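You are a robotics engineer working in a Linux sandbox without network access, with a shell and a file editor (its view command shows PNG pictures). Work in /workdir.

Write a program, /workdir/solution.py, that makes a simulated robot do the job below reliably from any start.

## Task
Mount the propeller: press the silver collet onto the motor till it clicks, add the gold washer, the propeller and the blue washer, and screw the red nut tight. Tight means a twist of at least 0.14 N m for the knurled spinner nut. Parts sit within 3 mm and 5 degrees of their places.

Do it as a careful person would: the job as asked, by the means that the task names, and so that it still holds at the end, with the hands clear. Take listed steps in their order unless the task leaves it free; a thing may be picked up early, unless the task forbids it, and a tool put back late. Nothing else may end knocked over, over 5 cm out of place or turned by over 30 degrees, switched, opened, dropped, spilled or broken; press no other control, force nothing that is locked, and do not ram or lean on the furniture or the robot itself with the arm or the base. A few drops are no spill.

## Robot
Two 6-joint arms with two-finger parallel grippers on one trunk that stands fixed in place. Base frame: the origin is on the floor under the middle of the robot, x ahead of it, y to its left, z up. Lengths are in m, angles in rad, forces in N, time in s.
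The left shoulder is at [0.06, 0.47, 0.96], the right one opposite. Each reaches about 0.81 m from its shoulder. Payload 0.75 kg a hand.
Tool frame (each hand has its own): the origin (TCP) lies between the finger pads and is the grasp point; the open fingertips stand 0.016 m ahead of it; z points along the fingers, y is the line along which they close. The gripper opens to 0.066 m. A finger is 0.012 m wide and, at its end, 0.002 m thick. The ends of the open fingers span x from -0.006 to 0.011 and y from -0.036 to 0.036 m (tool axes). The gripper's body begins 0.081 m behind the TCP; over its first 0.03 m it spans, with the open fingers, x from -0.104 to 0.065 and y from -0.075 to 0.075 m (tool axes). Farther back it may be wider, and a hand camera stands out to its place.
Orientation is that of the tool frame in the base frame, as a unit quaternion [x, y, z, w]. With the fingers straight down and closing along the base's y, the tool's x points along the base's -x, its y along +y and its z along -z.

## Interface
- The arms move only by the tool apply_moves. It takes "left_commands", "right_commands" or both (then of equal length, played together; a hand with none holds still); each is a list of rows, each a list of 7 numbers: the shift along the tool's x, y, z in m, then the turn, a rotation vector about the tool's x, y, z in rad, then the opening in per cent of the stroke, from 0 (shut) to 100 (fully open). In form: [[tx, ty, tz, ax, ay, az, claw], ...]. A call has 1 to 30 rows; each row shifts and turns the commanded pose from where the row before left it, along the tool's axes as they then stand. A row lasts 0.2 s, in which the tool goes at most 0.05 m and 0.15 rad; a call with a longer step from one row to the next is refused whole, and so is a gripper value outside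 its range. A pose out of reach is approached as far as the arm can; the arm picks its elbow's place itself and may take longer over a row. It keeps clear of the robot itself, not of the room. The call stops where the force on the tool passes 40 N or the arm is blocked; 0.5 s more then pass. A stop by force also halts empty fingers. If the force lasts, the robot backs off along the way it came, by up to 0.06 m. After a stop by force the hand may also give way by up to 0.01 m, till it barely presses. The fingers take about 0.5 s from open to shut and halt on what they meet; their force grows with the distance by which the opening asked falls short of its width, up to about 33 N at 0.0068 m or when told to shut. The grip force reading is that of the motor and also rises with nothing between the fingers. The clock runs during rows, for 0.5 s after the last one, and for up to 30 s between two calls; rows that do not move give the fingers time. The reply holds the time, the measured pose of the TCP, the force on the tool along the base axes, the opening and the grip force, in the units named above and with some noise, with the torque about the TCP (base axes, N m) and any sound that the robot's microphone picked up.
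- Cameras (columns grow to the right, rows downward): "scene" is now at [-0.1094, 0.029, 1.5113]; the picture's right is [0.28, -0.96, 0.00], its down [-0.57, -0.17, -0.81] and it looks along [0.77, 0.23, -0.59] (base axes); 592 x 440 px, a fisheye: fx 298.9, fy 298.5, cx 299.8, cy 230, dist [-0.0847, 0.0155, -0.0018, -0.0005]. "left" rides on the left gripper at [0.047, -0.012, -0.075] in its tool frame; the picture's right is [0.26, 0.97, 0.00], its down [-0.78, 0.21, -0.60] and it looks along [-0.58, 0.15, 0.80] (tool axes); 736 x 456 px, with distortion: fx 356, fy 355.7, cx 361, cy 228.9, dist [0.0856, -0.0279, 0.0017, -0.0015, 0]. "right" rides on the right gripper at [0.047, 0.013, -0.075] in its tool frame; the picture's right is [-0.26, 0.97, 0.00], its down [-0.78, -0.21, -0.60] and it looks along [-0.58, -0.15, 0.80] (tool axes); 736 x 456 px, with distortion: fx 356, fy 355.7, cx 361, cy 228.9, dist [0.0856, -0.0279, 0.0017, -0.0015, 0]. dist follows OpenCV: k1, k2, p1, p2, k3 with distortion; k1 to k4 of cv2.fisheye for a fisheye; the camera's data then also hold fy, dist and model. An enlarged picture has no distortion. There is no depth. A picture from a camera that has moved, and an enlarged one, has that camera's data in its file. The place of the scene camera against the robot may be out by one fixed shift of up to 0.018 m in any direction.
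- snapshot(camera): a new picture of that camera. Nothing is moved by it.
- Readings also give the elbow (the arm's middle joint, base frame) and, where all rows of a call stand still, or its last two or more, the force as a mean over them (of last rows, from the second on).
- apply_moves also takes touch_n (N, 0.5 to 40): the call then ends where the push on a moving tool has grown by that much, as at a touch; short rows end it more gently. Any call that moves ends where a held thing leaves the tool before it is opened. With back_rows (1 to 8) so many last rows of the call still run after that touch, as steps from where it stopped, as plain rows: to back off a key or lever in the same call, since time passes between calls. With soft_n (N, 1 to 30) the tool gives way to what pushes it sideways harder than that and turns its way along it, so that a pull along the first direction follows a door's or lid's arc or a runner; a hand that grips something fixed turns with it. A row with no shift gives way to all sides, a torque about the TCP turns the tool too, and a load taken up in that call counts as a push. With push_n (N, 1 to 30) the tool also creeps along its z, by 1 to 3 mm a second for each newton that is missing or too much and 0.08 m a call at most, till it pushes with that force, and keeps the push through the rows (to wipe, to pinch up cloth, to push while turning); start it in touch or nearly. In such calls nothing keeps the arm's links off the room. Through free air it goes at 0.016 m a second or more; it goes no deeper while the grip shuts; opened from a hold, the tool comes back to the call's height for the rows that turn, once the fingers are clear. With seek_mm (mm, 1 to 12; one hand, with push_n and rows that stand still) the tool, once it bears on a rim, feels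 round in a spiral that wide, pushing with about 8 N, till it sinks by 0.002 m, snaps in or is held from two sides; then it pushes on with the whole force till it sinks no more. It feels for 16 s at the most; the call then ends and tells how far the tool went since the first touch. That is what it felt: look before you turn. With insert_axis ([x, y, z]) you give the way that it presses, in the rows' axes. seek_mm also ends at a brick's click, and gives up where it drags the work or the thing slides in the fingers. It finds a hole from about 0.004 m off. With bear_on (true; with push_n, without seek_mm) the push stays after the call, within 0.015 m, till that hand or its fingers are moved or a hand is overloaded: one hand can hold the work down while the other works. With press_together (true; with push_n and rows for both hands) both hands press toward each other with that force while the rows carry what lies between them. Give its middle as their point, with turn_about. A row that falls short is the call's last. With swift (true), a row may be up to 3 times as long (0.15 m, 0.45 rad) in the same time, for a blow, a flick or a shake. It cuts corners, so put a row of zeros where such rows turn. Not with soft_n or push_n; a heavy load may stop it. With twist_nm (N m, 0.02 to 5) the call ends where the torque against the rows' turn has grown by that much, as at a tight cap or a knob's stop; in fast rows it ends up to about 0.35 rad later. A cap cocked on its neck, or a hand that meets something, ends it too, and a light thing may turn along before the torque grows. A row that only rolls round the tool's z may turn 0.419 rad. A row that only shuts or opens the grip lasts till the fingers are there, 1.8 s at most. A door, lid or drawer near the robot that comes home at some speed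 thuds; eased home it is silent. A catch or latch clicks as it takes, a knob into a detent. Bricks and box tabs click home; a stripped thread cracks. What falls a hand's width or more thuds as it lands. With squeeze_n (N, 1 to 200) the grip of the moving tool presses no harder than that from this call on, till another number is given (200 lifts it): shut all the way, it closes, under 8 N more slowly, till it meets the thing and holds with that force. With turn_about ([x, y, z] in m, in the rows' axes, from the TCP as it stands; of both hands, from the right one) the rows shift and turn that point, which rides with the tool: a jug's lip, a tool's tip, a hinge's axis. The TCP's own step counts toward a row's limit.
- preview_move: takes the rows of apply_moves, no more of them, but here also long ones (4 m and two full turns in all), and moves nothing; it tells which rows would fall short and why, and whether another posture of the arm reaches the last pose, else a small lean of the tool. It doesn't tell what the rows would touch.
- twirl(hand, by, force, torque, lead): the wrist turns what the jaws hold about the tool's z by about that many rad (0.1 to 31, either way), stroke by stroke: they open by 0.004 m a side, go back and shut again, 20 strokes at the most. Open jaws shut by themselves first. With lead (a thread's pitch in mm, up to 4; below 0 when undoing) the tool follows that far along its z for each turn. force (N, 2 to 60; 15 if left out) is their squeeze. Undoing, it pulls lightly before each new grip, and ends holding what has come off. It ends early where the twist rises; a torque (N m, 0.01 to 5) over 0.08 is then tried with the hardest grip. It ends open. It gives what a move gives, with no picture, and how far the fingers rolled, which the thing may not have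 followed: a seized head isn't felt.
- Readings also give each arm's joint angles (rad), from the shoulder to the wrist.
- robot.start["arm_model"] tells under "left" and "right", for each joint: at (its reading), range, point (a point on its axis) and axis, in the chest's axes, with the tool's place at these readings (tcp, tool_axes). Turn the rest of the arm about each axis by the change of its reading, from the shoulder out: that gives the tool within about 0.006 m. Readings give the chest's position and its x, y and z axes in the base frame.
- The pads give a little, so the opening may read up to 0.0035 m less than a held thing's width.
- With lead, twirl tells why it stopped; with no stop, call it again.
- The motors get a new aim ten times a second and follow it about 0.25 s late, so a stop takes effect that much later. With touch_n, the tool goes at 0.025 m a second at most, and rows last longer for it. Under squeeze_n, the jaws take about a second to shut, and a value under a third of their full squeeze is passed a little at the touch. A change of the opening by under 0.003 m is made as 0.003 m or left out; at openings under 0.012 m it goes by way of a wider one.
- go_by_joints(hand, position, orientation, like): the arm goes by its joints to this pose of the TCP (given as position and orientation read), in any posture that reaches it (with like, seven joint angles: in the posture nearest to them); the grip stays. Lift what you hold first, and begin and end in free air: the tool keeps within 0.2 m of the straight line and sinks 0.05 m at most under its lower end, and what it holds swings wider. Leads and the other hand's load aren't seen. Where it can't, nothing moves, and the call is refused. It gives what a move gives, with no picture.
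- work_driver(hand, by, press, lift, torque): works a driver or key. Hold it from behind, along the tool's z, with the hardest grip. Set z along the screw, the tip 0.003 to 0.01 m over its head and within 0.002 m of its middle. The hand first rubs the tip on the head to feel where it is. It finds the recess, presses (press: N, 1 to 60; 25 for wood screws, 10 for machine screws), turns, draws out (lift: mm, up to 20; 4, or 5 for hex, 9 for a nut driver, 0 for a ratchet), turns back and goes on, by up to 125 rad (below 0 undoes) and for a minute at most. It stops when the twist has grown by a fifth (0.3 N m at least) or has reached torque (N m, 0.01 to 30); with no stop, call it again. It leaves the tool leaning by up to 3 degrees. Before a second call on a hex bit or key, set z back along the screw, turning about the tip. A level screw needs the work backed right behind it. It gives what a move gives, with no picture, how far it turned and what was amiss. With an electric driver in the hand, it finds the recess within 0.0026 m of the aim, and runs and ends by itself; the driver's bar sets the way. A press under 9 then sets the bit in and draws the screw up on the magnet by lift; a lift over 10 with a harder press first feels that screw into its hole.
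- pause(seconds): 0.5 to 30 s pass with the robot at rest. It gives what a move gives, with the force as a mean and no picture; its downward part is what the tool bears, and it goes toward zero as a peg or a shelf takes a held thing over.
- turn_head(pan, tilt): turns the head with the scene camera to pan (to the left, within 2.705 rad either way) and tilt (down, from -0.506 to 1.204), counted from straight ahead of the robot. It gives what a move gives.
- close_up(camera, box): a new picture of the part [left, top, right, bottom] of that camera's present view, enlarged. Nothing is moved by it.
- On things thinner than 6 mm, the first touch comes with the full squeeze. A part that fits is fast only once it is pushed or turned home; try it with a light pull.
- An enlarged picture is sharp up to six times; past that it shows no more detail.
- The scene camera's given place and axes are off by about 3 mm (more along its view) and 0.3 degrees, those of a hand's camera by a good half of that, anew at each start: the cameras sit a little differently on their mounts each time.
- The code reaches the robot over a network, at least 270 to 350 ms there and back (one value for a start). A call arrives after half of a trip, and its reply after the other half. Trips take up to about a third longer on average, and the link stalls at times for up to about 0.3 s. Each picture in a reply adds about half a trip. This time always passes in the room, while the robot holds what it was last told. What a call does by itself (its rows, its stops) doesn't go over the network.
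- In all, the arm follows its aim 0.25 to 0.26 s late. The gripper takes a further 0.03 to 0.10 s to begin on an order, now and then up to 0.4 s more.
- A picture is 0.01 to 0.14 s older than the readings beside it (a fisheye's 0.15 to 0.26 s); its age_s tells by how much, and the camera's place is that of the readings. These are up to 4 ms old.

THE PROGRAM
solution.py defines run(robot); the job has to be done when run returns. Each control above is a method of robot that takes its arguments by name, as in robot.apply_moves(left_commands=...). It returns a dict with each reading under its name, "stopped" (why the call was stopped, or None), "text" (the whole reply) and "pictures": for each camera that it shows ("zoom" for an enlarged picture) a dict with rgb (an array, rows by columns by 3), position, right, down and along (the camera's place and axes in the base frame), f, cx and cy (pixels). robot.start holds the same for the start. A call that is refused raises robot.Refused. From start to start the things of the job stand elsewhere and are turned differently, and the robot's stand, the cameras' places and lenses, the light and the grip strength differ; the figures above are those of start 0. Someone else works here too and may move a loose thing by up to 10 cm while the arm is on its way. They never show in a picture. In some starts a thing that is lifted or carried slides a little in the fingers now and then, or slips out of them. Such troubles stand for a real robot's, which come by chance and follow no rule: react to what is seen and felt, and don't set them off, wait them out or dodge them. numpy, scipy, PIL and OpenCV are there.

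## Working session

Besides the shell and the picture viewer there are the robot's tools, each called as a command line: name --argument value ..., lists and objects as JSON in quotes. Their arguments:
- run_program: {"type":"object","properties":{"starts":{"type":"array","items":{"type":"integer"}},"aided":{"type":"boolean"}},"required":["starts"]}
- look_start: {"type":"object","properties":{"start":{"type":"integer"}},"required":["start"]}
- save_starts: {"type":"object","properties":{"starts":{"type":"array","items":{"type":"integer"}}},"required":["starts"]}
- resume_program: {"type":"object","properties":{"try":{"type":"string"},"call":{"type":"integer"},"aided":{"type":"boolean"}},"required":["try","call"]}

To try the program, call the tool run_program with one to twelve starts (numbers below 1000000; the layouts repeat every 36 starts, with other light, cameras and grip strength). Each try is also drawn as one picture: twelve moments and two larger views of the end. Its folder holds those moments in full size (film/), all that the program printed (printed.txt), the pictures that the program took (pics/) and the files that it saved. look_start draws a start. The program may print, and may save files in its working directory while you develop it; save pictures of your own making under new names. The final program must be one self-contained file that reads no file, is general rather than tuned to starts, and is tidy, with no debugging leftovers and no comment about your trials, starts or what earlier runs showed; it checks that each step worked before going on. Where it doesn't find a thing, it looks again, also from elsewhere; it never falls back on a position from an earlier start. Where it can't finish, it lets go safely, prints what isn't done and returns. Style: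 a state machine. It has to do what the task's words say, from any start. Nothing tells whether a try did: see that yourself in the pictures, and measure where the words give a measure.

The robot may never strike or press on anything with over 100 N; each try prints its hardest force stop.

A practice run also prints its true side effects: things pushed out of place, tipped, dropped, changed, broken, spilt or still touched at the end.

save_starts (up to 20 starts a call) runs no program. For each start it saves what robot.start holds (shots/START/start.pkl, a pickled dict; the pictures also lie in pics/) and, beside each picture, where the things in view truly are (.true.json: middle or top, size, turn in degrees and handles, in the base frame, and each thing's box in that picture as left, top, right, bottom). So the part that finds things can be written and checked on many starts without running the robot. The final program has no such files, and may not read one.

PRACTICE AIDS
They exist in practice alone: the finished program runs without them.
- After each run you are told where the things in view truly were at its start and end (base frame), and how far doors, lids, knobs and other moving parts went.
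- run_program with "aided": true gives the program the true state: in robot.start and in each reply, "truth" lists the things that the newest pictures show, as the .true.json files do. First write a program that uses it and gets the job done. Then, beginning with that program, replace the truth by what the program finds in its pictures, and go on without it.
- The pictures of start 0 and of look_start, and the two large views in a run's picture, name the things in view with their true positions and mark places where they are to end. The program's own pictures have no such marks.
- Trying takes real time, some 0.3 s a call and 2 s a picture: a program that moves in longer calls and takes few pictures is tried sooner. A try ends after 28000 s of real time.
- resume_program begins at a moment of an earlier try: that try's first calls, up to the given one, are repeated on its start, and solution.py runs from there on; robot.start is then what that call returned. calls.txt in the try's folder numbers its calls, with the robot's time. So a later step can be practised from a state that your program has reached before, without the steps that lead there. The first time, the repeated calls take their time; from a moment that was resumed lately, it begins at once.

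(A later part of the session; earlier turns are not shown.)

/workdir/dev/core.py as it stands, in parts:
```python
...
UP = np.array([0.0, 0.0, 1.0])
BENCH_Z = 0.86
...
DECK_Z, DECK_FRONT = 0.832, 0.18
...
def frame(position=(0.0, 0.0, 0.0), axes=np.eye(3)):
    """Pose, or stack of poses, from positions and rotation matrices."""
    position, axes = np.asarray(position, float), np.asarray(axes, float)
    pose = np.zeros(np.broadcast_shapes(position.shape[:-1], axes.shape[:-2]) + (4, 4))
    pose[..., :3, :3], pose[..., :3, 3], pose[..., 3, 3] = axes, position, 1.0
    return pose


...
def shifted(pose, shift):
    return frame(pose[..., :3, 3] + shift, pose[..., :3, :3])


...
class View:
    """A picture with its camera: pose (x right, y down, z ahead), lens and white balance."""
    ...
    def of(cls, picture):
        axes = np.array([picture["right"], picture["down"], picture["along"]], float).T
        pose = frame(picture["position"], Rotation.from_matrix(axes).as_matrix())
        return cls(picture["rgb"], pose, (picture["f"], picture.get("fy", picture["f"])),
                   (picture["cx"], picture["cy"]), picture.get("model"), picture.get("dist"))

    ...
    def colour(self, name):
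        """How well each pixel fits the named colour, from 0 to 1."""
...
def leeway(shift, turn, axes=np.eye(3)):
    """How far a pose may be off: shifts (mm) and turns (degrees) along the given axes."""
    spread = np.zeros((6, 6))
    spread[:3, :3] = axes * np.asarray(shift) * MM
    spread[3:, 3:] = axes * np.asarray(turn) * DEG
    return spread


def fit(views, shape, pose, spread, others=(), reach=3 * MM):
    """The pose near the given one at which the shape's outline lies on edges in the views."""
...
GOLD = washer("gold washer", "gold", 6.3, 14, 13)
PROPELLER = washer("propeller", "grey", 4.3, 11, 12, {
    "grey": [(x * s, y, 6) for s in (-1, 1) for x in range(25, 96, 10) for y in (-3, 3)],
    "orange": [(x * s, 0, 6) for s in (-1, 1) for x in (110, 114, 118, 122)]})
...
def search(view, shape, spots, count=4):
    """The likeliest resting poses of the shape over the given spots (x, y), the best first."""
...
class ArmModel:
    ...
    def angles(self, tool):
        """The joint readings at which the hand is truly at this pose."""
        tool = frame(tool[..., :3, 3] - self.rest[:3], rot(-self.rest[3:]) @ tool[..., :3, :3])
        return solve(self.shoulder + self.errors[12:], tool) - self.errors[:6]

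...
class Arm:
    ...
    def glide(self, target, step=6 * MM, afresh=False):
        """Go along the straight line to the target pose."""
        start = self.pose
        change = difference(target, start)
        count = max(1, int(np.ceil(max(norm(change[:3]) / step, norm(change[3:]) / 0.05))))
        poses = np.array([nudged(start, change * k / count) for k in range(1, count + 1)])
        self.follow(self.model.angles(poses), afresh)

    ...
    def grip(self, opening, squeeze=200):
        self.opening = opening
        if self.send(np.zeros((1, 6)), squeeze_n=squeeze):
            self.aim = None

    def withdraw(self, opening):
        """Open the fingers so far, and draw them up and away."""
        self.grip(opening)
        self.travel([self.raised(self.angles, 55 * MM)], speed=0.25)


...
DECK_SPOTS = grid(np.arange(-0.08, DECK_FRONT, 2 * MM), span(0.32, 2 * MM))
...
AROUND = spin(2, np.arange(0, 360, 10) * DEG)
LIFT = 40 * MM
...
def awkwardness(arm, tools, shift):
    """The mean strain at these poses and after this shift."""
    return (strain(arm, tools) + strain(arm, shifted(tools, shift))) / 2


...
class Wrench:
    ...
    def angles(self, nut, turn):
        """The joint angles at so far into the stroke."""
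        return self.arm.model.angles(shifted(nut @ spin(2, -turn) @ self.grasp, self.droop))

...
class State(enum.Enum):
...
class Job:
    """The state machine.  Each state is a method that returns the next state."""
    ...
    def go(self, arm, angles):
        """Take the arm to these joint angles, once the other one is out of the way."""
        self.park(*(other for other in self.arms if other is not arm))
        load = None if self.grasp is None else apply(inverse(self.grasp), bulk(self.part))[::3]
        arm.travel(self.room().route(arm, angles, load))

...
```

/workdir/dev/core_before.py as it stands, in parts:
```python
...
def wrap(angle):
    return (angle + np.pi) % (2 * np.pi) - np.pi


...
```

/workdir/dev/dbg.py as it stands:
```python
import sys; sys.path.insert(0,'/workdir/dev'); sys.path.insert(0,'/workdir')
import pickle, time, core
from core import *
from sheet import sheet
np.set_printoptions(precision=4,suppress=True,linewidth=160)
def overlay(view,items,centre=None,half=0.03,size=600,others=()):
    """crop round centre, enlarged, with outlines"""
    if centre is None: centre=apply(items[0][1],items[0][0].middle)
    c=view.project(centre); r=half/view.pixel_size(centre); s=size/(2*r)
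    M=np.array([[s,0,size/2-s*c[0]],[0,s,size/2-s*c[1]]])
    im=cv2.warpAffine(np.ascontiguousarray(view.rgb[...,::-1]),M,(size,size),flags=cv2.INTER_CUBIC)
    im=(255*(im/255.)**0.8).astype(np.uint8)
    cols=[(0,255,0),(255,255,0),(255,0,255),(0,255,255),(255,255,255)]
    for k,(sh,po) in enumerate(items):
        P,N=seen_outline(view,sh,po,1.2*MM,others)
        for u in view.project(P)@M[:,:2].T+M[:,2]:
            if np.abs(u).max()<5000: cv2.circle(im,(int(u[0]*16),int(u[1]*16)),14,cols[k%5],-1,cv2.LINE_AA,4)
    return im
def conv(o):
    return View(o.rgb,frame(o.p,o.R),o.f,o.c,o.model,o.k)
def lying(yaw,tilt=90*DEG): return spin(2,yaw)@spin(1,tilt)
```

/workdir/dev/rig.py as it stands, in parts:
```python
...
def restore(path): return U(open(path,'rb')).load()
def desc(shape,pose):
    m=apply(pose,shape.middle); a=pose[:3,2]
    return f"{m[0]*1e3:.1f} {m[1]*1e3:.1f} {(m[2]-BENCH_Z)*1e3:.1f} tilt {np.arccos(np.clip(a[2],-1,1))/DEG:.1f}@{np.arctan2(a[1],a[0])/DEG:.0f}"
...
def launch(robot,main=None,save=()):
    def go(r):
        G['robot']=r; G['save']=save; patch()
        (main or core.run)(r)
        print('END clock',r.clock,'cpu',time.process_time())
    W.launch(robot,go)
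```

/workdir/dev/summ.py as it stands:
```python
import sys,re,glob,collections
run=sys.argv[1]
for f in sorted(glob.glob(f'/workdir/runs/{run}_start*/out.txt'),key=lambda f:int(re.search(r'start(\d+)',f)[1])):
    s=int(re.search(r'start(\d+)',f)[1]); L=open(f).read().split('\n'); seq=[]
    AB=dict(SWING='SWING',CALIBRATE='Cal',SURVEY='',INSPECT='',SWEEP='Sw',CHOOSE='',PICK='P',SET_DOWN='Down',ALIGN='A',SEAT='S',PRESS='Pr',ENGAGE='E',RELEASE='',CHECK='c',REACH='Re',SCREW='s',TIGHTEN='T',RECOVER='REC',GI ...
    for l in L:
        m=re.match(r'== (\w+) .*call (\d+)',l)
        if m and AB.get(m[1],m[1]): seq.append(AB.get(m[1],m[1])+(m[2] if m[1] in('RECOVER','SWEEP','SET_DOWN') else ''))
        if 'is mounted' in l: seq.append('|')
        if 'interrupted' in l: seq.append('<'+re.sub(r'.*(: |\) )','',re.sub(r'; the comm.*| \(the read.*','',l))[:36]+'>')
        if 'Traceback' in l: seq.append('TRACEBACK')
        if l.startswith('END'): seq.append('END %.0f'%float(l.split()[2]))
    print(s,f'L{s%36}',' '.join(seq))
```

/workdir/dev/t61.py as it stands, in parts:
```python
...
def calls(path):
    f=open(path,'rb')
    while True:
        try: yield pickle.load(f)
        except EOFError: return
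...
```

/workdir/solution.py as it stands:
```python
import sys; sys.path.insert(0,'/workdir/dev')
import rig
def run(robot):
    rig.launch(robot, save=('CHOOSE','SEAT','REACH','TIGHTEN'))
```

run_program --starts '[228,229,230,231,232,233,234,235,236,237,238,239]' --aided true

```text
start 228: the program ran to its end; ended at 1026 s after 383 calls; force stops 0; side effects: none; picture: runs/033_start228/film.png
truly, at the start (base frame, m): drive washer middle [0.371, -0.081, 0.867], turned -151.0 degrees; propeller middle [0.503, 0.295, 0.866], turned -126.0 degrees; prop washer middle [0.512, -0.051, 0.881], turned -94.0 degrees; collet middle [0.349, 0.037, 0.866], turned -174.0 degrees; knurled spinner nut middle [0.481, -0.129, 0.875], turned -48.0 degrees; peg block middle [0.54, -0.026, 0.872], turned -94.0 degrees
truly, at the end (base frame, m): drive washer middle [0.505, 0.105, 0.974], turned -142.0 degrees; propeller middle [0.505, 0.104, 0.987], turned -153.0 degrees; prop washer middle [0.505, 0.105, 0.995], turned 177.0 degrees; collet middle [0.505, 0.105, 0.986], turned -96.0 degrees; knurled spinner nut middle [0.505, 0.105, 1.017], turned -153.0 degrees
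truly, parts that move: multimeter dial turns from -50 (shut) to 50 (open) degrees: -50 at the start, -50 to -50 on the way, -50 at the end

start 229: the program ran to its end; ended at 927 s after 355 calls; force stops 0; side effects: none; picture: runs/033_start229/film.png
truly, at the start (base frame, m): drive washer middle [0.503, 0.284, 0.867], turned -35.0 degrees; propeller middle [0.345, 0.228, 0.866], turned 81.0 degrees; prop washer middle [0.419, -0.003, 0.881], turned -92.0 degrees; collet middle [0.35, 0.039, 0.866], turned -4.0 degrees; knurled spinner nut middle [0.462, 0.205, 0.881], turned 81.0 degrees; peg block middle [0.447, 0.023, 0.872], turned -92.0 degrees; multimeter lead middle [0.615, 0.248, 0.868]; spare wing rib middle [0.6, 0.405, 0.862], turned -87.0 degrees
truly, at the end (base frame, m): drive washer middle [0.455, 0.155, 0.974], turned -64.0 degrees; propeller middle [0.455, 0.155, 0.987], turned -171.0 degrees; prop washer middle [0.455, 0.155, 0.995], turned -155.0 degrees; knurled spinner nut middle [0.455, 0.155, 1.017], turned 101.0 degrees
truly, parts that move: multimeter dial turns from -50 (shut) to 50 (open) degrees: -50 at the start, -50 to -50 on the way, -50 at the end; tweezers prong turns from 0 (shut) to 5 (open) degrees: -0 at the start, -0 to -0 on the way, -0 at the end; master switch turns from -12 (shut) to 12 (open) degrees: -12 at the start, -12 to -12 on the way, -12 at the end

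start 230: the program ran to its end; ended at 1074 s after 387 calls; force stops 0; side effects: none; picture: runs/033_start230/film.png
truly, at the start (base frame, m): drive washer middle [0.336, -0.179, 0.867], turned -90.0 degrees; propeller middle [0.465, 0.042, 0.866], turned -88.0 degrees; prop washer middle [0.452, -0.37, 0.881], turned -66.0 degrees; collet middle [0.344, -0.041, 0.866], turned -65.0 degrees; knurled spinner nut middle [0.522, -0.21, 0.875], turned 90.0 degrees; peg block middle [0.466, -0.334, 0.872], turned -66.0 degrees; flight battery middle [0.64, -0.2, 0.876], turned -86.0 degrees
truly, at the end (base frame, m): drive washer middle [0.455, -0.145, 0.974], turned 16.0 degrees; propeller middle [0.455, -0.145, 0.987], turned -122.0 degrees; prop washer middle [0.455, -0.145, 0.995], turned 33.0 degrees; knurled spinner nut middle [0.455, -0.145, 1.017], turned -66.0 degrees; peg block middle [0.466, -0.334, 0.872], turned -66.0 degrees; battery plug middle [0.616, -0.574, 0.894], turned -90.0 degrees; flight battery middle [0.616, -0.538, 0.876], turned -90.0 degrees
truly, parts that move: multimeter dial turns from -50 (shut) to 50 (open) degrees: -50 at the start, -50 to -50 on the way, -50 at the end; voltage knob turns from -150 (shut) to 150 (open) degrees: -150 at the start, -150 to -150 on the way, -150 at the end

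start 231: the program ran to its end; ended at 922 s after 334 calls; force stops 0; side effects: none; picture: runs/033_start231/film.png
truly, at the start (base frame, m): drive washer middle [0.322, 0.053, 0.867], turned -81.0 degrees; propeller middle [0.353, 0.39, 0.866], turned 85.0 degrees; prop washer middle [0.387, 0.15, 0.881], turned -88.0 degrees; collet middle [0.262, 0.374, 0.866], turned -129.0 degrees; knurled spinner nut middle [0.477, 0.252, 0.875], turned -71.0 degrees; transmitter switch middle [0.579, -0.595, 0.905], turned to -12.0 degrees (shut -12.0, open 12.0); peg block middle [0.413, 0.179, 0.872], turned -88.0 degrees; flap lever middle [0.629, -0.604, 0.922], turned to -25.0 degrees (shut -25.0, open 25.0); multimeter lead middle [0.565, 0.398, 0.868]; aileron trim knob middle [0.582, -0.705, 0.91], turned to -0.0 degrees (shut -90.0, open 90.0)
truly, at the end (base frame, m): drive washer middle [0.405, 0.305, 0.974], turned -121.0 degrees; propeller middle [0.405, 0.305, 0.987], turned 129.0 degrees; prop washer middle [0.405, 0.305, 0.995], turned 152.0 degrees; knurled spinner nut middle [0.405, 0.305, 1.017], turned 108.0 degrees; transmitter switch middle [0.579, -0.595, 0.905], turned to -12.0 degrees (shut -12.0, open 12.0); spare wing rib middle [0.55, 0.555, 0.862], turned -87.0 degrees; aileron trim knob middle [0.582, -0.705, 0.91], turned to -0.0 degrees (shut -90.0, open 90.0); flap lever middle [0.629, -0.604, 0.922], turned to -25.0 degrees (shut -25.0, open 25.0); multimeter lead middle [0.565, 0.398, 0.868]; radio transmitter middle [0.636, -0.65, 0.885], turned -90.0 degrees
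truly, parts that move: transmitter switch turns from -12 (shut) to 12 (open) degrees: -12 at the start, -12 to -12 on the way, -12 at the end; flap lever turns from -25 (shut) to 25 (open) degrees: -25 at the start, -25 to -25 on the way, -25 at the end; aileron trim knob turns from -90 (shut) to 90 (open) degrees: -0 at the start, -0 to -0 on the way, -0 at the end; multimeter dial turns from -50 (shut) to 50 (open) degrees: -50 at the start, -50 to -50 on the way, -50 at the end; tweezers prong turns from 0 (shut) to 5 (open) degrees: -0 at the start, -0 to -0 on the way, -0 at the end; master switch turns from -12 (shut) to 12 (open) degrees: -12 at the start, -12 to -12 on the way, -12 at the end

start 232: the program ran to its end; ended at 1097 s after 402 calls; force stops 0; side effects: none; picture: runs/033_start232/film.png
truly, at the start (base frame, m): drive washer middle [0.386, -0.049, 0.875], turned -107.0 degrees; propeller middle [0.386, 0.119, 0.866], turned 106.0 degrees; prop washer middle [0.32, -0.283, 0.881], turned -108.0 degrees; collet middle [0.277, 0.112, 0.866], turned 172.0 degrees; knurled spinner nut middle [0.449, -0.235, 0.875], turned 81.0 degrees; peg block middle [0.354, -0.265, 0.872], turned -108.0 degrees; flight battery middle [0.59, -0.15, 0.876], turned -86.0 degrees; multimeter lead middle [0.565, -0.002, 0.868]; multimeter plug middle [0.623, -0.06, 0.864], turned 21.0 degrees
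truly, at the end (base frame, m): drive washer middle [0.405, -0.095, 0.974], turned 13.0 degrees; propeller middle [0.405, -0.095, 0.987], turned 151.0 degrees; prop washer middle [0.405, -0.095, 0.995], turned 83.0 degrees; knurled spinner nut middle [0.405, -0.095, 1.017], turned 153.0 degrees; battery plug middle [0.566, -0.524, 0.894], turned -90.0 degrees; flight battery middle [0.566, -0.488, 0.876], turned -90.0 degrees; peg block middle [0.354, -0.265, 0.872], turned -108.0 degrees; black battery lead middle [0.598, -0.634, 0.871]; red battery lead middle [0.601, -0.627, 0.871]; flight controller middle [0.613, -0.638, 0.869], turned 46.0 degrees; long black supply lead middle [0.604, -0.48, 0.863]; long red supply lead middle [0.606, -0.485, 0.863]
truly, parts that move: multimeter dial turns from -50 (shut) to 50 (open) degrees: -50 at the start, -50 to -50 on the way, -50 at the end

start 233: the program ran to its end; ended at 1009 s after 361 calls; force stops 0; side effects: none; picture: runs/033_start233/film.png
truly, at the start (base frame, m): drive washer middle [0.411, -0.014, 0.871], turned 113.0 degrees; propeller middle [0.389, 0.279, 0.866], turned -138.0 degrees; prop washer middle [0.424, -0.153, 0.881], turned -84.0 degrees; collet middle [0.318, -0.184, 0.866], turned -97.0 degrees; knurled spinner nut middle [0.345, 0.126, 0.875], turned 85.0 degrees; peg block middle [0.448, -0.123, 0.872], turned -84.0 degrees; multimeter lead middle [0.565, 0.148, 0.868]; flight battery middle [0.59, 0.0, 0.876], turned -86.0 degrees; spare wing rib middle [0.55, 0.305, 0.862], turned -87.0 degrees
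truly, at the end (base frame, m): drive washer middle [0.405, 0.055, 0.974], turned -179.0 degrees; propeller middle [0.405, 0.055, 0.987], turned 68.0 degrees; prop washer middle [0.405, 0.054, 0.995], turned 8.0 degrees; knurled spinner nut middle [0.405, 0.055, 1.017], turned -51.0 degrees; black battery lead middle [0.598, -0.484, 0.871]; red battery lead middle [0.601, -0.477, 0.871]
truly, parts that move: multimeter dial turns from -50 (shut) to 50 (open) degrees: -50 at the start, -50 to -50 on the way, -50 at the end; tweezers prong turns from 0 (shut) to 5 (open) degrees: -0 at the start, -0 to -0 on the way, -0 at the end

start 234: the program ran to its end; ended at 957 s after 346 calls; force stops 0; side effects: none; picture: runs/033_start234/film.png
truly, at the start (base frame, m): drive washer middle [0.36, 0.018, 0.867], turned 62.0 degrees; propeller middle [0.481, 0.095, 0.866], turned -61.0 degrees; prop washer middle [0.49, -0.199, 0.881], turned -107.0 degrees; collet middle [0.475, -0.3, 0.866], turned 132.0 degrees; knurled spinner nut middle [0.316, -0.152, 0.875], turned -144.0 degrees; peg block middle [0.524, -0.181, 0.872], turned -107.0 degrees; multimeter lead middle [0.615, 0.047, 0.868]
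truly, at the end (base frame, m): drive washer middle [0.455, -0.045, 0.974], turned 130.0 degrees; propeller middle [0.455, -0.045, 0.987], turned -50.0 degrees; prop washer middle [0.455, -0.045, 0.995], turned -76.0 degrees; collet middle [0.455, -0.045, 0.986], turned -44.0 degrees; knurled spinner nut middle [0.455, -0.045, 1.017], turned -81.0 degrees; battery plug middle [0.616, -0.474, 0.894], turned -90.0 degrees
truly, parts that move: multimeter dial turns from -50 (shut) to 50 (open) degrees: -50 at the start, -50 to -50 on the way, -50 at the end

start 235: the program ran to its end; ended at 880 s after 317 calls; force stops 0; side effects: none; picture: runs/033_start235/film.png
truly, at the start (base frame, m): drive washer middle [0.478, 0.156, 0.867], turned 104.0 degrees; propeller middle [0.292, 0.186, 0.866], turned 74.0 degrees; prop washer middle [0.335, -0.125, 0.881], turned -117.0 degrees; collet middle [0.296, -0.159, 0.866], turned 176.0 degrees; knurled spinner nut middle [0.392, -0.107, 0.885], turned 81.0 degrees; peg block middle [0.371, -0.113, 0.872], turned -117.0 degrees; multimeter lead middle [0.565, 0.147, 0.868]; flight battery middle [0.59, 0.0, 0.876], turned -86.0 degrees; spare wing rib middle [0.55, 0.305, 0.862], turned -87.0 degrees; multimeter plug middle [0.623, 0.09, 0.864], turned 21.0 degrees
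truly, at the end (base frame, m): drive washer middle [0.405, 0.055, 0.974], turned 78.0 degrees; propeller middle [0.405, 0.055, 0.987], turned -2.0 degrees; prop washer middle [0.406, 0.055, 0.995], turned -163.0 degrees; knurled spinner nut middle [0.405, 0.055, 1.018], turned 112.0 degrees; black battery lead middle [0.598, -0.484, 0.871]; red battery lead middle [0.601, -0.477, 0.871]
truly, parts that move: multimeter dial turns from -50 (shut) to 50 (open) degrees: -50 at the start, -50 to -50 on the way, -50 at the end

start 236: the program ran to its end; ended at 861 s after 311 calls; force stops 0; side effects: none; picture: runs/033_start236/film.png
truly, at the start (base frame, m): drive washer middle [0.297, 0.093, 0.867], turned -156.0 degrees; propeller middle [0.386, 0.286, 0.866], turned -50.0 degrees; prop washer middle [0.303, -0.038, 0.881], turned -116.0 degrees; collet middle [0.295, -0.143, 0.866], turned -73.0 degrees; knurled spinner nut middle [0.472, 0.006, 0.875], turned -168.0 degrees; peg block middle [0.339, -0.025, 0.872], turned -116.0 degrees; multimeter lead middle [0.565, 0.197, 0.868]; spare wing rib middle [0.55, 0.355, 0.862], turned -87.0 degrees; flight battery middle [0.59, 0.05, 0.876], turned -86.0 degrees; multimeter plug middle [0.623, 0.14, 0.864], turned 21.0 degrees; flight battery middle [0.566, -0.288, 0.876], turned -90.0 degrees; battery plug middle [0.566, -0.324, 0.894], turned -90.0 degrees
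truly, at the end (base frame, m): drive washer middle [0.405, 0.105, 0.974], turned 112.0 degrees; propeller middle [0.405, 0.105, 0.987], turned -166.0 degrees; prop washer middle [0.405, 0.105, 0.995], turned -166.0 degrees; knurled spinner nut middle [0.405, 0.105, 1.017], turned -68.0 degrees; transmitter switch middle [0.579, -0.795, 0.905], turned to -12.0 degrees (shut -12.0, open 12.0)
truly, parts that move: multimeter dial turns from -50 (shut) to 50 (open) degrees: -50 at the start, -50 to -50 on the way, -50 at the end; transmitter switch turns from -12 (shut) to 12 (open) degrees: -12 at the start, -12 to -12 on the way, -12 at the end; tweezers prong turns from 0 (shut) to 5 (open) degrees: -0 at the start, -0 to -0 on the way, -0 at the end

start 237: the program ran to its end; ended at 1124 s after 429 calls; force stops 0; side effects: none; picture: runs/033_start237/film.png
truly, at the start (base frame, m): drive washer middle [0.438, -0.093, 0.875], turned -152.0 degrees; propeller middle [0.373, -0.042, 0.866], turned -90.0 degrees; prop washer middle [0.473, -0.246, 0.881], turned -58.0 degrees; collet middle [0.393, 0.004, 0.866], turned 144.0 degrees; knurled spinner nut middle [0.467, 0.1, 0.875], turned -36.0 degrees; peg block middle [0.482, -0.209, 0.872], turned -58.0 degrees; multimeter lead middle [0.615, 0.047, 0.868]; spare wing rib middle [0.6, 0.205, 0.862], turned -87.0 degrees
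truly, at the end (base frame, m): drive washer middle [0.455, -0.045, 0.974], turned -158.0 degrees; propeller middle [0.455, -0.046, 0.987], turned -171.0 degrees; prop washer middle [0.455, -0.045, 0.995], turned 91.0 degrees; knurled spinner nut middle [0.455, -0.045, 1.017], turned -97.0 degrees; battery plug middle [0.616, -0.474, 0.894], turned -90.0 degrees
truly, parts that move: multimeter dial turns from -50 (shut) to 50 (open) degrees: -50 at the start, -50 to -50 on the way, -50 at the end

start 238: the program ran to its end; ended at 950 s after 343 calls; force stops 0; side effects: none; picture: runs/033_start238/film.png
truly, at the start (base frame, m): drive washer middle [0.51, 0.225, 0.867], turned 113.0 degrees; propeller middle [0.417, 0.302, 0.866], turned 9.0 degrees; prop washer middle [0.368, -0.043, 0.881], turned -89.0 degrees; knurled spinner nut middle [0.321, 0.222, 0.875], turned 91.0 degrees; multimeter lead middle [0.615, 0.248, 0.868]; peg block middle [0.394, -0.015, 0.872], turned -89.0 degrees; spare wing rib middle [0.6, 0.405, 0.862], turned -87.0 degrees
truly, at the end (base frame, m): drive washer middle [0.455, 0.155, 0.974], turned 116.0 degrees; propeller middle [0.456, 0.155, 0.987], turned -78.0 degrees; prop washer middle [0.455, 0.156, 0.995], turned -85.0 degrees; knurled spinner nut middle [0.455, 0.155, 1.017], turned 104.0 degrees
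truly, parts that move: multimeter dial turns from -50 (shut) to 50 (open) degrees: -50 at the start, -50 to -50 on the way, -50 at the end

start 239: the program ran to its end; ended at 1072 s after 395 calls; force stops 0; side effects: none; picture: runs/033_start239/film.png
truly, at the start (base frame, m): drive washer middle [0.512, 0.243, 0.867], turned -85.0 degrees; propeller middle [0.368, 0.329, 0.866], turned -72.0 degrees; prop washer middle [0.365, 0.019, 0.881], turned -104.0 degrees; collet middle [0.4, -0.011, 0.875], turned -39.0 degrees; knurled spinner nut middle [0.529, 0.084, 0.875], turned -126.0 degrees; peg block middle [0.397, 0.039, 0.872], turned -104.0 degrees; multimeter lead middle [0.615, 0.247, 0.868]
truly, at the end (base frame, m): drive washer middle [0.455, 0.155, 0.974], turned -135.0 degrees; propeller middle [0.455, 0.154, 0.987], turned 180.0 degrees; prop washer middle [0.455, 0.154, 0.995], turned 120.0 degrees; knurled spinner nut middle [0.455, 0.155, 1.017], turned 156.0 degrees
truly, parts that move: multimeter dial turns from -50 (shut) to 50 (open) degrees: -50 at the start, -50 to -50 on the way, -50 at the end
```

```bash
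cd /workdir; python3 dev/summ.py 033; grep -h "withstands" runs/033*/out.txt | awk '{printf "%s ",$7}'
```

```text
228 L12 Cal P A A S Pr c | P A S c | P A S A S c | P A S c | P Down220 P A S E c Re s s s T c | END 1025
229 L13 Cal P A S Pr c | P A S c | P Down137 P P A S c | P A S c | P A S E c Re s s s T c | END 926
230 L14 Cal P Down56 P A S Pr c | P A S c | P Down172 P A S c | P A S c | P A A S E c Re s s s T c | END 1073
231 L15 Cal P A A S Pr c | P A S c | P Down130 P A S c | P A S c | P A S E c Re s s s s T c | END 922
232 L16 Cal P A S Pr c | P A S c | P P A S c | P A S c | P <the held thing left the tool> REC234 c P Down259 P A S E c Re s s s T c | END 1096
233 L17 Cal P A S Pr c | P A S c | P Down137 P A S c | P A S c | P A S E c Re s s s T c | END 1009
234 L18 Cal P A S Pr c | P A S c | P A S c | P A S c | P A S E c Re s s s T c | END 956
235 L19 Cal P A S Pr c | P A S c | P A S c | P A S c | P A S E c Re s s s T c | END 880
236 L20 Cal P A S Pr c | P A S c | P A S c | P A S c | P A S E c Re s s s T c | END 860
237 L21 Cal P Down71 P A S Pr c | P A S c | P A S c | P A S c | P Down258 P A S E c Re s s s T c | END 1123
238 L22 Cal P Down62 P A S Pr c | P A S c | P A S c | P A S c | P A S E c Re s s s s T c | END 950
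239 L23 Cal P A S Pr c | P P A S c | P A S c | P A S c | SWING P Down255 P A S E c Re s s s T c | END 1071
0.39 0.32 0.42 0.49 0.30 0.25 0.52 0.28 0.40 0.30 0.40 0.37 
```

```bash
cd /workdir && cat > dev/stub_deck.py <<'EOF'
import sys; sys.path.insert(0,'/workdir/dev')
import rig, core
from core import *
def main(robot):
    rng=np.random.default_rng(int(robot.start['head pan, tilt'][0]*1000)%9973+17)
    align0=Job.align; done=set()
    def align(s):
        if s.part in done or s.part is PROPELLER: return align0(s)
        done.add(s.part); arm=s.plan.arm
        spot=np.array([rng.uniform(-0.03,0.13),rng.uniform(-0.1,0.22)*arm.outward,DECK_Z+0.012])
        pose=s.plan.origin
        tools=frame(spot)@AROUND@frame(-pose[:3,3]*(1,1,0)-BENCH_Z*UP)@pose@s.grasp
        k=np.argmin(awkwardness(arm,tools,LIFT*UP))
        s.go(arm,arm.model.angles(shifted(tools[k],LIFT*UP))); arm.glide(tools[k])
        print('   DECKED',s.part.name,spot*1e3)
        s.grasp=None; arm.withdraw(s.plan.grip.opening)
        return State.CHECK
    Job.align=align
    core.run(robot)
def run(robot):
    rig.launch(robot, main, save=('CHOOSE','SCOUR'))
EOF
cp dev/stub_deck.py solution.py
```

```text
(no output)
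```

run_program --starts '[234,235,236,231]' --aided true

```text
start 234: the program ran to its end; ended at 1842 s after 669 calls; force stops 0; side effects: none; picture: runs/034_start234/film.png
truly, at the start (base frame, m): drive washer middle [0.36, 0.018, 0.867], turned 62.0 degrees; propeller middle [0.481, 0.095, 0.866], turned -61.0 degrees; prop washer middle [0.49, -0.199, 0.881], turned -107.0 degrees; collet middle [0.475, -0.3, 0.866], turned 132.0 degrees; knurled spinner nut middle [0.316, -0.152, 0.875], turned -144.0 degrees; peg block middle [0.524, -0.181, 0.872], turned -107.0 degrees; multimeter lead middle [0.615, 0.047, 0.868]
truly, at the end (base frame, m): drive washer middle [0.455, -0.045, 0.974], turned 159.0 degrees; propeller middle [0.455, -0.045, 0.987], turned -30.0 degrees; prop washer middle [0.455, -0.045, 0.995], turned 24.0 degrees; collet middle [0.455, -0.045, 0.986], turned -86.0 degrees; knurled spinner nut middle [0.455, -0.045, 1.018], turned -91.0 degrees; battery plug middle [0.616, -0.474, 0.894], turned -90.0 degrees
truly, parts that move: multimeter dial turns from -50 (shut) to 50 (open) degrees: -50 at the start, -50 to -50 on the way, -50 at the end

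start 235: the program ran to its end; ended at 1161 s after 400 calls; force stops 0; side effects: prop driver is still touched; picture: runs/034_start235/film.png
truly, at the start (base frame, m): drive washer middle [0.478, 0.156, 0.867], turned 104.0 degrees; propeller middle [0.292, 0.186, 0.866], turned 74.0 degrees; prop washer middle [0.335, -0.125, 0.881], turned -117.0 degrees; collet middle [0.296, -0.159, 0.866], turned 176.0 degrees; knurled spinner nut middle [0.392, -0.107, 0.885], turned 81.0 degrees; peg block middle [0.371, -0.113, 0.872], turned -117.0 degrees; multimeter lead middle [0.565, 0.147, 0.868]; flight battery middle [0.59, 0.0, 0.876], turned -86.0 degrees; spare wing rib middle [0.55, 0.305, 0.862], turned -87.0 degrees; multimeter plug middle [0.623, 0.09, 0.864], turned 21.0 degrees
truly, at the end (base frame, m): drive washer middle [0.102, 0.166, 0.84], turned 145.0 degrees; propeller middle [0.292, 0.186, 0.866], turned 74.0 degrees; prop washer middle [0.335, -0.125, 0.881], turned -117.0 degrees; collet middle [0.405, 0.055, 0.986], turned 81.0 degrees; knurled spinner nut middle [0.392, -0.107, 0.885], turned 81.0 degrees; black battery lead middle [0.598, -0.484, 0.871]; battery plug middle [0.566, -0.374, 0.894], turned -90.0 degrees; red battery lead middle [0.601, -0.477, 0.871]
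truly, parts that move: multimeter dial turns from -50 (shut) to 50 (open) degrees: -50 at the start, -50 to -50 on the way, -50 at the end

start 236: the program ran to its end; ended at 1209 s after 398 calls; force stops 0; side effects: prop driver is still touched; picture: runs/034_start236/film.png
truly, at the start (base frame, m): drive washer middle [0.297, 0.093, 0.867], turned -156.0 degrees; propeller middle [0.386, 0.286, 0.866], turned -50.0 degrees; prop washer middle [0.303, -0.038, 0.881], turned -116.0 degrees; collet middle [0.295, -0.143, 0.866], turned -73.0 degrees; knurled spinner nut middle [0.472, 0.006, 0.875], turned -168.0 degrees; peg block middle [0.339, -0.025, 0.872], turned -116.0 degrees; multimeter lead middle [0.565, 0.197, 0.868]; spare wing rib middle [0.55, 0.355, 0.862], turned -87.0 degrees; flight battery middle [0.59, 0.05, 0.876], turned -86.0 degrees; multimeter plug middle [0.623, 0.14, 0.864], turned 21.0 degrees; flight battery middle [0.566, -0.288, 0.876], turned -90.0 degrees; battery plug middle [0.566, -0.324, 0.894], turned -90.0 degrees
truly, at the end (base frame, m): drive washer middle [0.093, 0.087, 0.84], turned -106.0 degrees; propeller middle [0.386, 0.286, 0.866], turned -50.0 degrees; prop washer middle [0.303, -0.038, 0.881], turned -116.0 degrees; collet middle [0.405, 0.105, 0.986], turned -68.0 degrees; knurled spinner nut middle [0.472, 0.006, 0.875], turned -168.0 degrees; transmitter switch middle [0.579, -0.795, 0.905], turned to -12.0 degrees (shut -12.0, open 12.0)
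truly, parts that move: multimeter dial turns from -50 (shut) to 50 (open) degrees: -50 at the start, -50 to -50 on the way, -50 at the end; transmitter switch turns from -12 (shut) to 12 (open) degrees: -12 at the start, -12 to -12 on the way, -12 at the end; tweezers prong turns from 0 (shut) to 5 (open) degrees: -0 at the start, -0 to -0 on the way, -0 at the end

start 231: the program ran to its end; ended at 2075 s after 758 calls; force stops 0; side effects: none; picture: runs/034_start231/film.png
truly, at the start (base frame, m): drive washer middle [0.322, 0.053, 0.867], turned -81.0 degrees; propeller middle [0.353, 0.39, 0.866], turned 85.0 degrees; prop washer middle [0.387, 0.15, 0.881], turned -88.0 degrees; collet middle [0.262, 0.374, 0.866], turned -129.0 degrees; knurled spinner nut middle [0.477, 0.252, 0.875], turned -71.0 degrees; transmitter switch middle [0.579, -0.595, 0.905], turned to -12.0 degrees (shut -12.0, open 12.0); peg block middle [0.413, 0.179, 0.872], turned -88.0 degrees; flap lever middle [0.629, -0.604, 0.922], turned to -25.0 degrees (shut -25.0, open 25.0); multimeter lead middle [0.565, 0.398, 0.868]; aileron trim knob middle [0.582, -0.705, 0.91], turned to -0.0 degrees (shut -90.0, open 90.0)
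truly, at the end (base frame, m): drive washer middle [0.405, 0.305, 0.974], turned 64.0 degrees; propeller middle [0.405, 0.305, 0.987], turned 134.0 degrees; prop washer middle [0.405, 0.305, 0.995], turned -14.0 degrees; knurled spinner nut middle [0.405, 0.305, 1.017], turned 114.0 degrees; transmitter switch middle [0.579, -0.595, 0.905], turned to -12.0 degrees (shut -12.0, open 12.0); spare wing rib middle [0.55, 0.555, 0.862], turned -87.0 degrees; aileron trim knob middle [0.582, -0.705, 0.91], turned to -0.0 degrees (shut -90.0, open 90.0); flap lever middle [0.629, -0.604, 0.922], turned to -25.0 degrees (shut -25.0, open 25.0); multimeter lead middle [0.565, 0.398, 0.868]; radio transmitter middle [0.636, -0.65, 0.885], turned -90.0 degrees
truly, parts that move: transmitter switch turns from -12 (shut) to 12 (open) degrees: -12 at the start, -12 to -12 on the way, -12 at the end; flap lever turns from -25 (shut) to 25 (open) degrees: -25 at the start, -25 to -25 on the way, -25 at the end; aileron trim knob turns from -90 (shut) to 90 (open) degrees: -0 at the start, -0 to -0 on the way, -0 at the end; multimeter dial turns from -50 (shut) to 50 (open) degrees: -50 at the start, -50 to -50 on the way, -50 at the end; tweezers prong turns from 0 (shut) to 5 (open) degrees: -0 at the start, -0 to -0 on the way, -0 at the end; master switch turns from -12 (shut) to 12 (open) degrees: -12 at the start, -12 to -12 on the way, -12 at the end
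```

```bash
cd /workdir && python3 dev/summ.py 034; grep -h DECKED runs/034*/out.txt | tr '\n' ';'; echo; awk '/DECKED gold/{f=1} f' runs/034_start235/out.txt | grep -v "travel\|learn\|take_stock" | cut -c1-190 | head -40
```

```text
231 L15 Cal P A c P REC106 c c SCOUR P A S Pr c | P A c c SCOUR P A S A <the part has slipped out> REC331 c P A A S c | P Down394 P A S c | P A c c SCOUR P A S c | P <the held thing left the tool> REC551 c P A c c SCOUR P A S E c Re s s s s T c | END 2074
234 L18 Cal P A c c SCOUR P A S Pr c | P A c c SCOUR P A S c | P A S c | P A c c SCOUR P A S c | P A c c SCOUR P A S E c Re s s s T c | END 1841
235 L19 Cal P A c c SCOUR P A S A A S Pr c | P A c c SCOUR Sw297 Sw310 Sw312 Sw314 c SCOUR Sw349 Sw356 Sw359 Sw368 c SCOUR GIVEUP END 1160
236 L20 Cal P A c c SCOUR P Down164 P A S Pr c | P A c c SCOUR Sw293 Sw304 Sw306 Sw313 c SCOUR Sw348 Sw353 Sw357 Sw360 c SCOUR GIVEUP END 1208
   DECKED silver collet [ -0.7  29.2 844. ];   DECKED gold washer [  2.4  -4.2 844. ];   DECKED blue washer [-25.7  21.3 844. ];   DECKED red nut [ 36.9  93.7 844. ];   DECKED silver collet [  67.5 -139.3  844. ];   DECKED gold washer [ 94.9   7.9 844. ];   DECKED blue washer [  80.9 -196.3  844. ];   DECKED red nut [  52.2 -179.7  844. ];   DECKED silver collet [ 12.6  68.1 844. ];   DECKED gold washer [101.6 169.4 844. ];   DECKED silver collet [121. -15. 844.];   DECKED gold washer [ 95.6  89.2 844. ];
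   DECKED gold washer [101.6 169.4 844. ]
   [240] grip 40 F [-0.2 -0.2  1.4] Tq [0.03, -0.08, 0.1] w 39.6 ff 0.0
== CHECK gold washer call 241 clock 718 cpu 160 rss 343
   on_axis gold washer: 404.0 60.6 112.2 tilt 0.5@145 sup 0.10 cov 0.69 col 0.00 off seat [-0.   0.  -1.9] T[102 166 -20 t0 y145.0]  f031
== SURVEY gold washer call 244 clock 731 cpu 160 rss 343
== INSPECT gold washer call 252 clock 731 cpu 168 rss 343
   tri gold washer: 201.9 -147.4 18.4 tilt 96.9@92 sc 0.00 T[102 166 -20 t0 y145.0]  f032
   tri gold washer: 204.5 -147.2 14.4 tilt 90.0@91 sc 0.00 T[102 166 -20 t0 y145.0]  f033
   tri gold washer: 204.8 -77.4 13.9 tilt 90.5@78 sc 0.00 T[102 166 -20 t0 y145.0]  f034
== CHECK gold washer call 262 clock 764 cpu 176 rss 343
   on_axis gold washer: 404.0 60.4 111.9 tilt 1.0@122 sup 0.10 cov 0.71 col 0.00 off seat [-0.  -0.3 -2.2] T[102 166 -20 t0 y145.0]  f035
   on_axis gold washer: 403.5 60.2 115.3 tilt 0.4@-138 sup 0.09 cov 0.51 col 0.00 off seat [-0.5 -0.4  1.2] T[102 166 -20 t0 y145.0]  f036
== SURVEY gold washer call 268 clock 786 cpu 178 rss 343
== INSPECT gold washer call 277 clock 795 cpu 184 rss 343
   tri gold washer: 202.3 -147.0 18.9 tilt 96.0@92 sc 0.00 T[102 166 -20 t0 y145.0]  f037
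   tri gold washer: 213.3 -136.4 22.6 tilt 92.2@14 sc 0.01 T[102 166 -20 t0 y145.0]  f038
   tri gold washer: 205.5 -77.6 13.9 tilt 91.3@78 sc 0.00 T[102 166 -20 t0 y145.0]  f039
== SCOUR gold washer call 287 clock 824 cpu 191 rss 343
== INSPECT gold washer call 290 clock 838 cpu 192 rss 343
   tri gold washer: 179.3 -146.8 -0.3 tilt 91.3@-1 sc 0.00 T[102 166 -20 t0 y145.0]  f040
   tri gold washer: 181.1 -92.0 -2.9 tilt 91.6@2 sc 0.00 T[102 166 -20 t0 y145.0]  f041
== SWEEP gold washer call 297 clock 854 cpu 195 rss 343
== INSPECT gold washer call 301 clock 876 cpu 196 rss 343
   tri gold washer: 612.9 100.6 14.3 tilt 96.6@85 sc 0.06 T[102 166 -20 t0 y145.0]  f042
   tri gold washer: 621.6 92.4 14.0 tilt 89.4@1 sc 0.05 T[102 166 -20 t0 y145.0]  f043
== SWEEP gold washer call 310 clock 906 cpu 202 rss 343
== INSPECT gold washer call 312 clock 917 cpu 203 rss 343
== SWEEP gold washer call 312 clock 917 cpu 203 rss 343
== INSPECT gold washer call 314 clock 923 cpu 203 rss 343
== SWEEP gold washer call 314 clock 923 cpu 203 rss 343
== INSPECT gold washer call 319 clock 943 cpu 204 rss 343
== CHECK gold washer call 319 clock 943 cpu 204 rss 343
   on_axis gold washer: 403.9 60.7 112.0 tilt 0.8@119 sup 0.11 cov 0.74 col 0.00 off seat [-0.   0.1 -2.1] T[102 166 -20 t0 y145.0]  f044
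== SURVEY gold washer call 321 clock 951 cpu 205 rss 343
== INSPECT gold washer call 329 clock 951 cpu 210 rss 343
   tri gold washer: 201.9 -149.1 17.1 tilt 102.4@94 sc 0.00 T[102 166 -20 t0 y145.0]  f045
   tri gold washer: 206.2 -77.7 13.9 tilt 90.9@77 sc 0.00 T[102 166 -20 t0 y145.0]  f046
   tri gold washer: 202.7 -142.8 18.2 tilt 102.4@-2 sc 0.01 T[102 166 -20 t0 y145.0]  f047
== SCOUR gold washer call 339 clock 981 cpu 217 rss 343
== INSPECT gold washer call 342 clock 994 cpu 218 rss 343
```

```bash
cd /workdir && ls runs/034_start235/ck_* runs/034_start236/ck_* | tr '\n' ' '; cat > dev/t63.py <<'EOF'
import sys; sys.path.insert(0,'/workdir/dev')
import rig, wrap
from core import *
ims=[]
for d,c in (('034_start235',287),('034_start236',None)):
    import glob
    ck=sorted(glob.glob(f'runs/{d}/ck_*_SCOUR.pkl'),key=lambda f:int(f.split('ck_')[1].split('_')[0]))[1]; c=int(ck.split('ck_')[1].split('_')[0])
    job=rig.restore(ck)
    for i,(n,kw,r) in enumerate(wrap.calls(f'runs/{d}/calls.pkl')):
        if i>c and n=='close_up': break
    v=View.of(r['pictures']['zoom']); v.pose=job.eyes.corrections['scene']@v.pose; v.wood=job.eyes.woods['scene']
    print(kw,v.rgb.shape)
    for p in search(v,GOLD,DECK_SPOTS,6): f=fit([v],GOLD,p,leeway((2,2,0.01),(4,4,5))); print(rig.desc(GOLD,p),f.score,f.support,f.colour)
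    ims.append(np.hstack([v.rgb[...,::-1],cv2.cvtColor((v.colour('gold')*255).astype(np.uint8),cv2.COLOR_GRAY2BGR)]))
cv2.imwrite('v/a.png',np.vstack([cv2.resize(i,ims[0].shape[1::-1]) for i in ims]))
EOF
python3 dev/t63.py
```

```text
runs/034_start235/ck_158_SCOUR.pkl runs/034_start235/ck_165_CHOOSE.pkl runs/034_start235/ck_227_CHOOSE.pkl runs/034_start235/ck_287_SCOUR.pkl runs/034_start235/ck_339_SCOUR.pkl runs/034_start235/ck_397_SCOUR.pkl runs/034_start235/ck_52_CHOOSE.pkl runs/034_start236/ck_150_SCOUR.pkl runs/034_start236/ck_156_CHOOSE.pkl runs/034_start236/ck_186_CHOOSE.pkl runs/034_start236/ck_222_CHOOSE.pkl runs/034_start236/ck_283_SCOUR.pkl runs/034_start236/ck_338_SCOUR.pkl runs/034_start236/ck_395_SCOUR.pkl runs/034_start236/ck_51_CHOOSE.pkl {'camera': 'scene', 'box': [162.2060546827139, 292.92976239565667, 456.22427001734854, 432.53110071347953]} (592, 592, 3)
178.0 -92.0 -17.0 tilt 22.0@0 0.022395367428379487 0.06128461727292833 0.31678346
178.0 -148.0 -14.0 tilt 90.0@15 0.03222544620131062 0.058842485996829286 0.4626639
178.0 -120.0 -14.0 tilt 90.0@0 0.009560290362547725 0.04104556053341368 0.09478808
176.0 -132.0 -14.0 tilt 90.0@15 0.014909193346471424 0.04649562526434703 0.30677047
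{'camera': 'scene', 'box': [156.4464790382085, 293.4953787400168, 453.26404526016677, 434.16712791104675]} (592, 592, 3)
178.0 -130.0 -14.0 tilt 90.0@15 0.03276093772945163 0.05942536475631399 0.5391331
178.0 -64.0 -14.0 tilt 90.0@90 0.012536221139052369 0.06278826640455237 0.25961852
178.0 -102.0 -14.0 tilt 90.0@0 0.015541959594721462 0.05078310123286711 0.1513282
178.0 -146.0 -14.0 tilt 90.0@15 0.013993698804422456 0.04410214251833716 0.33139855
```

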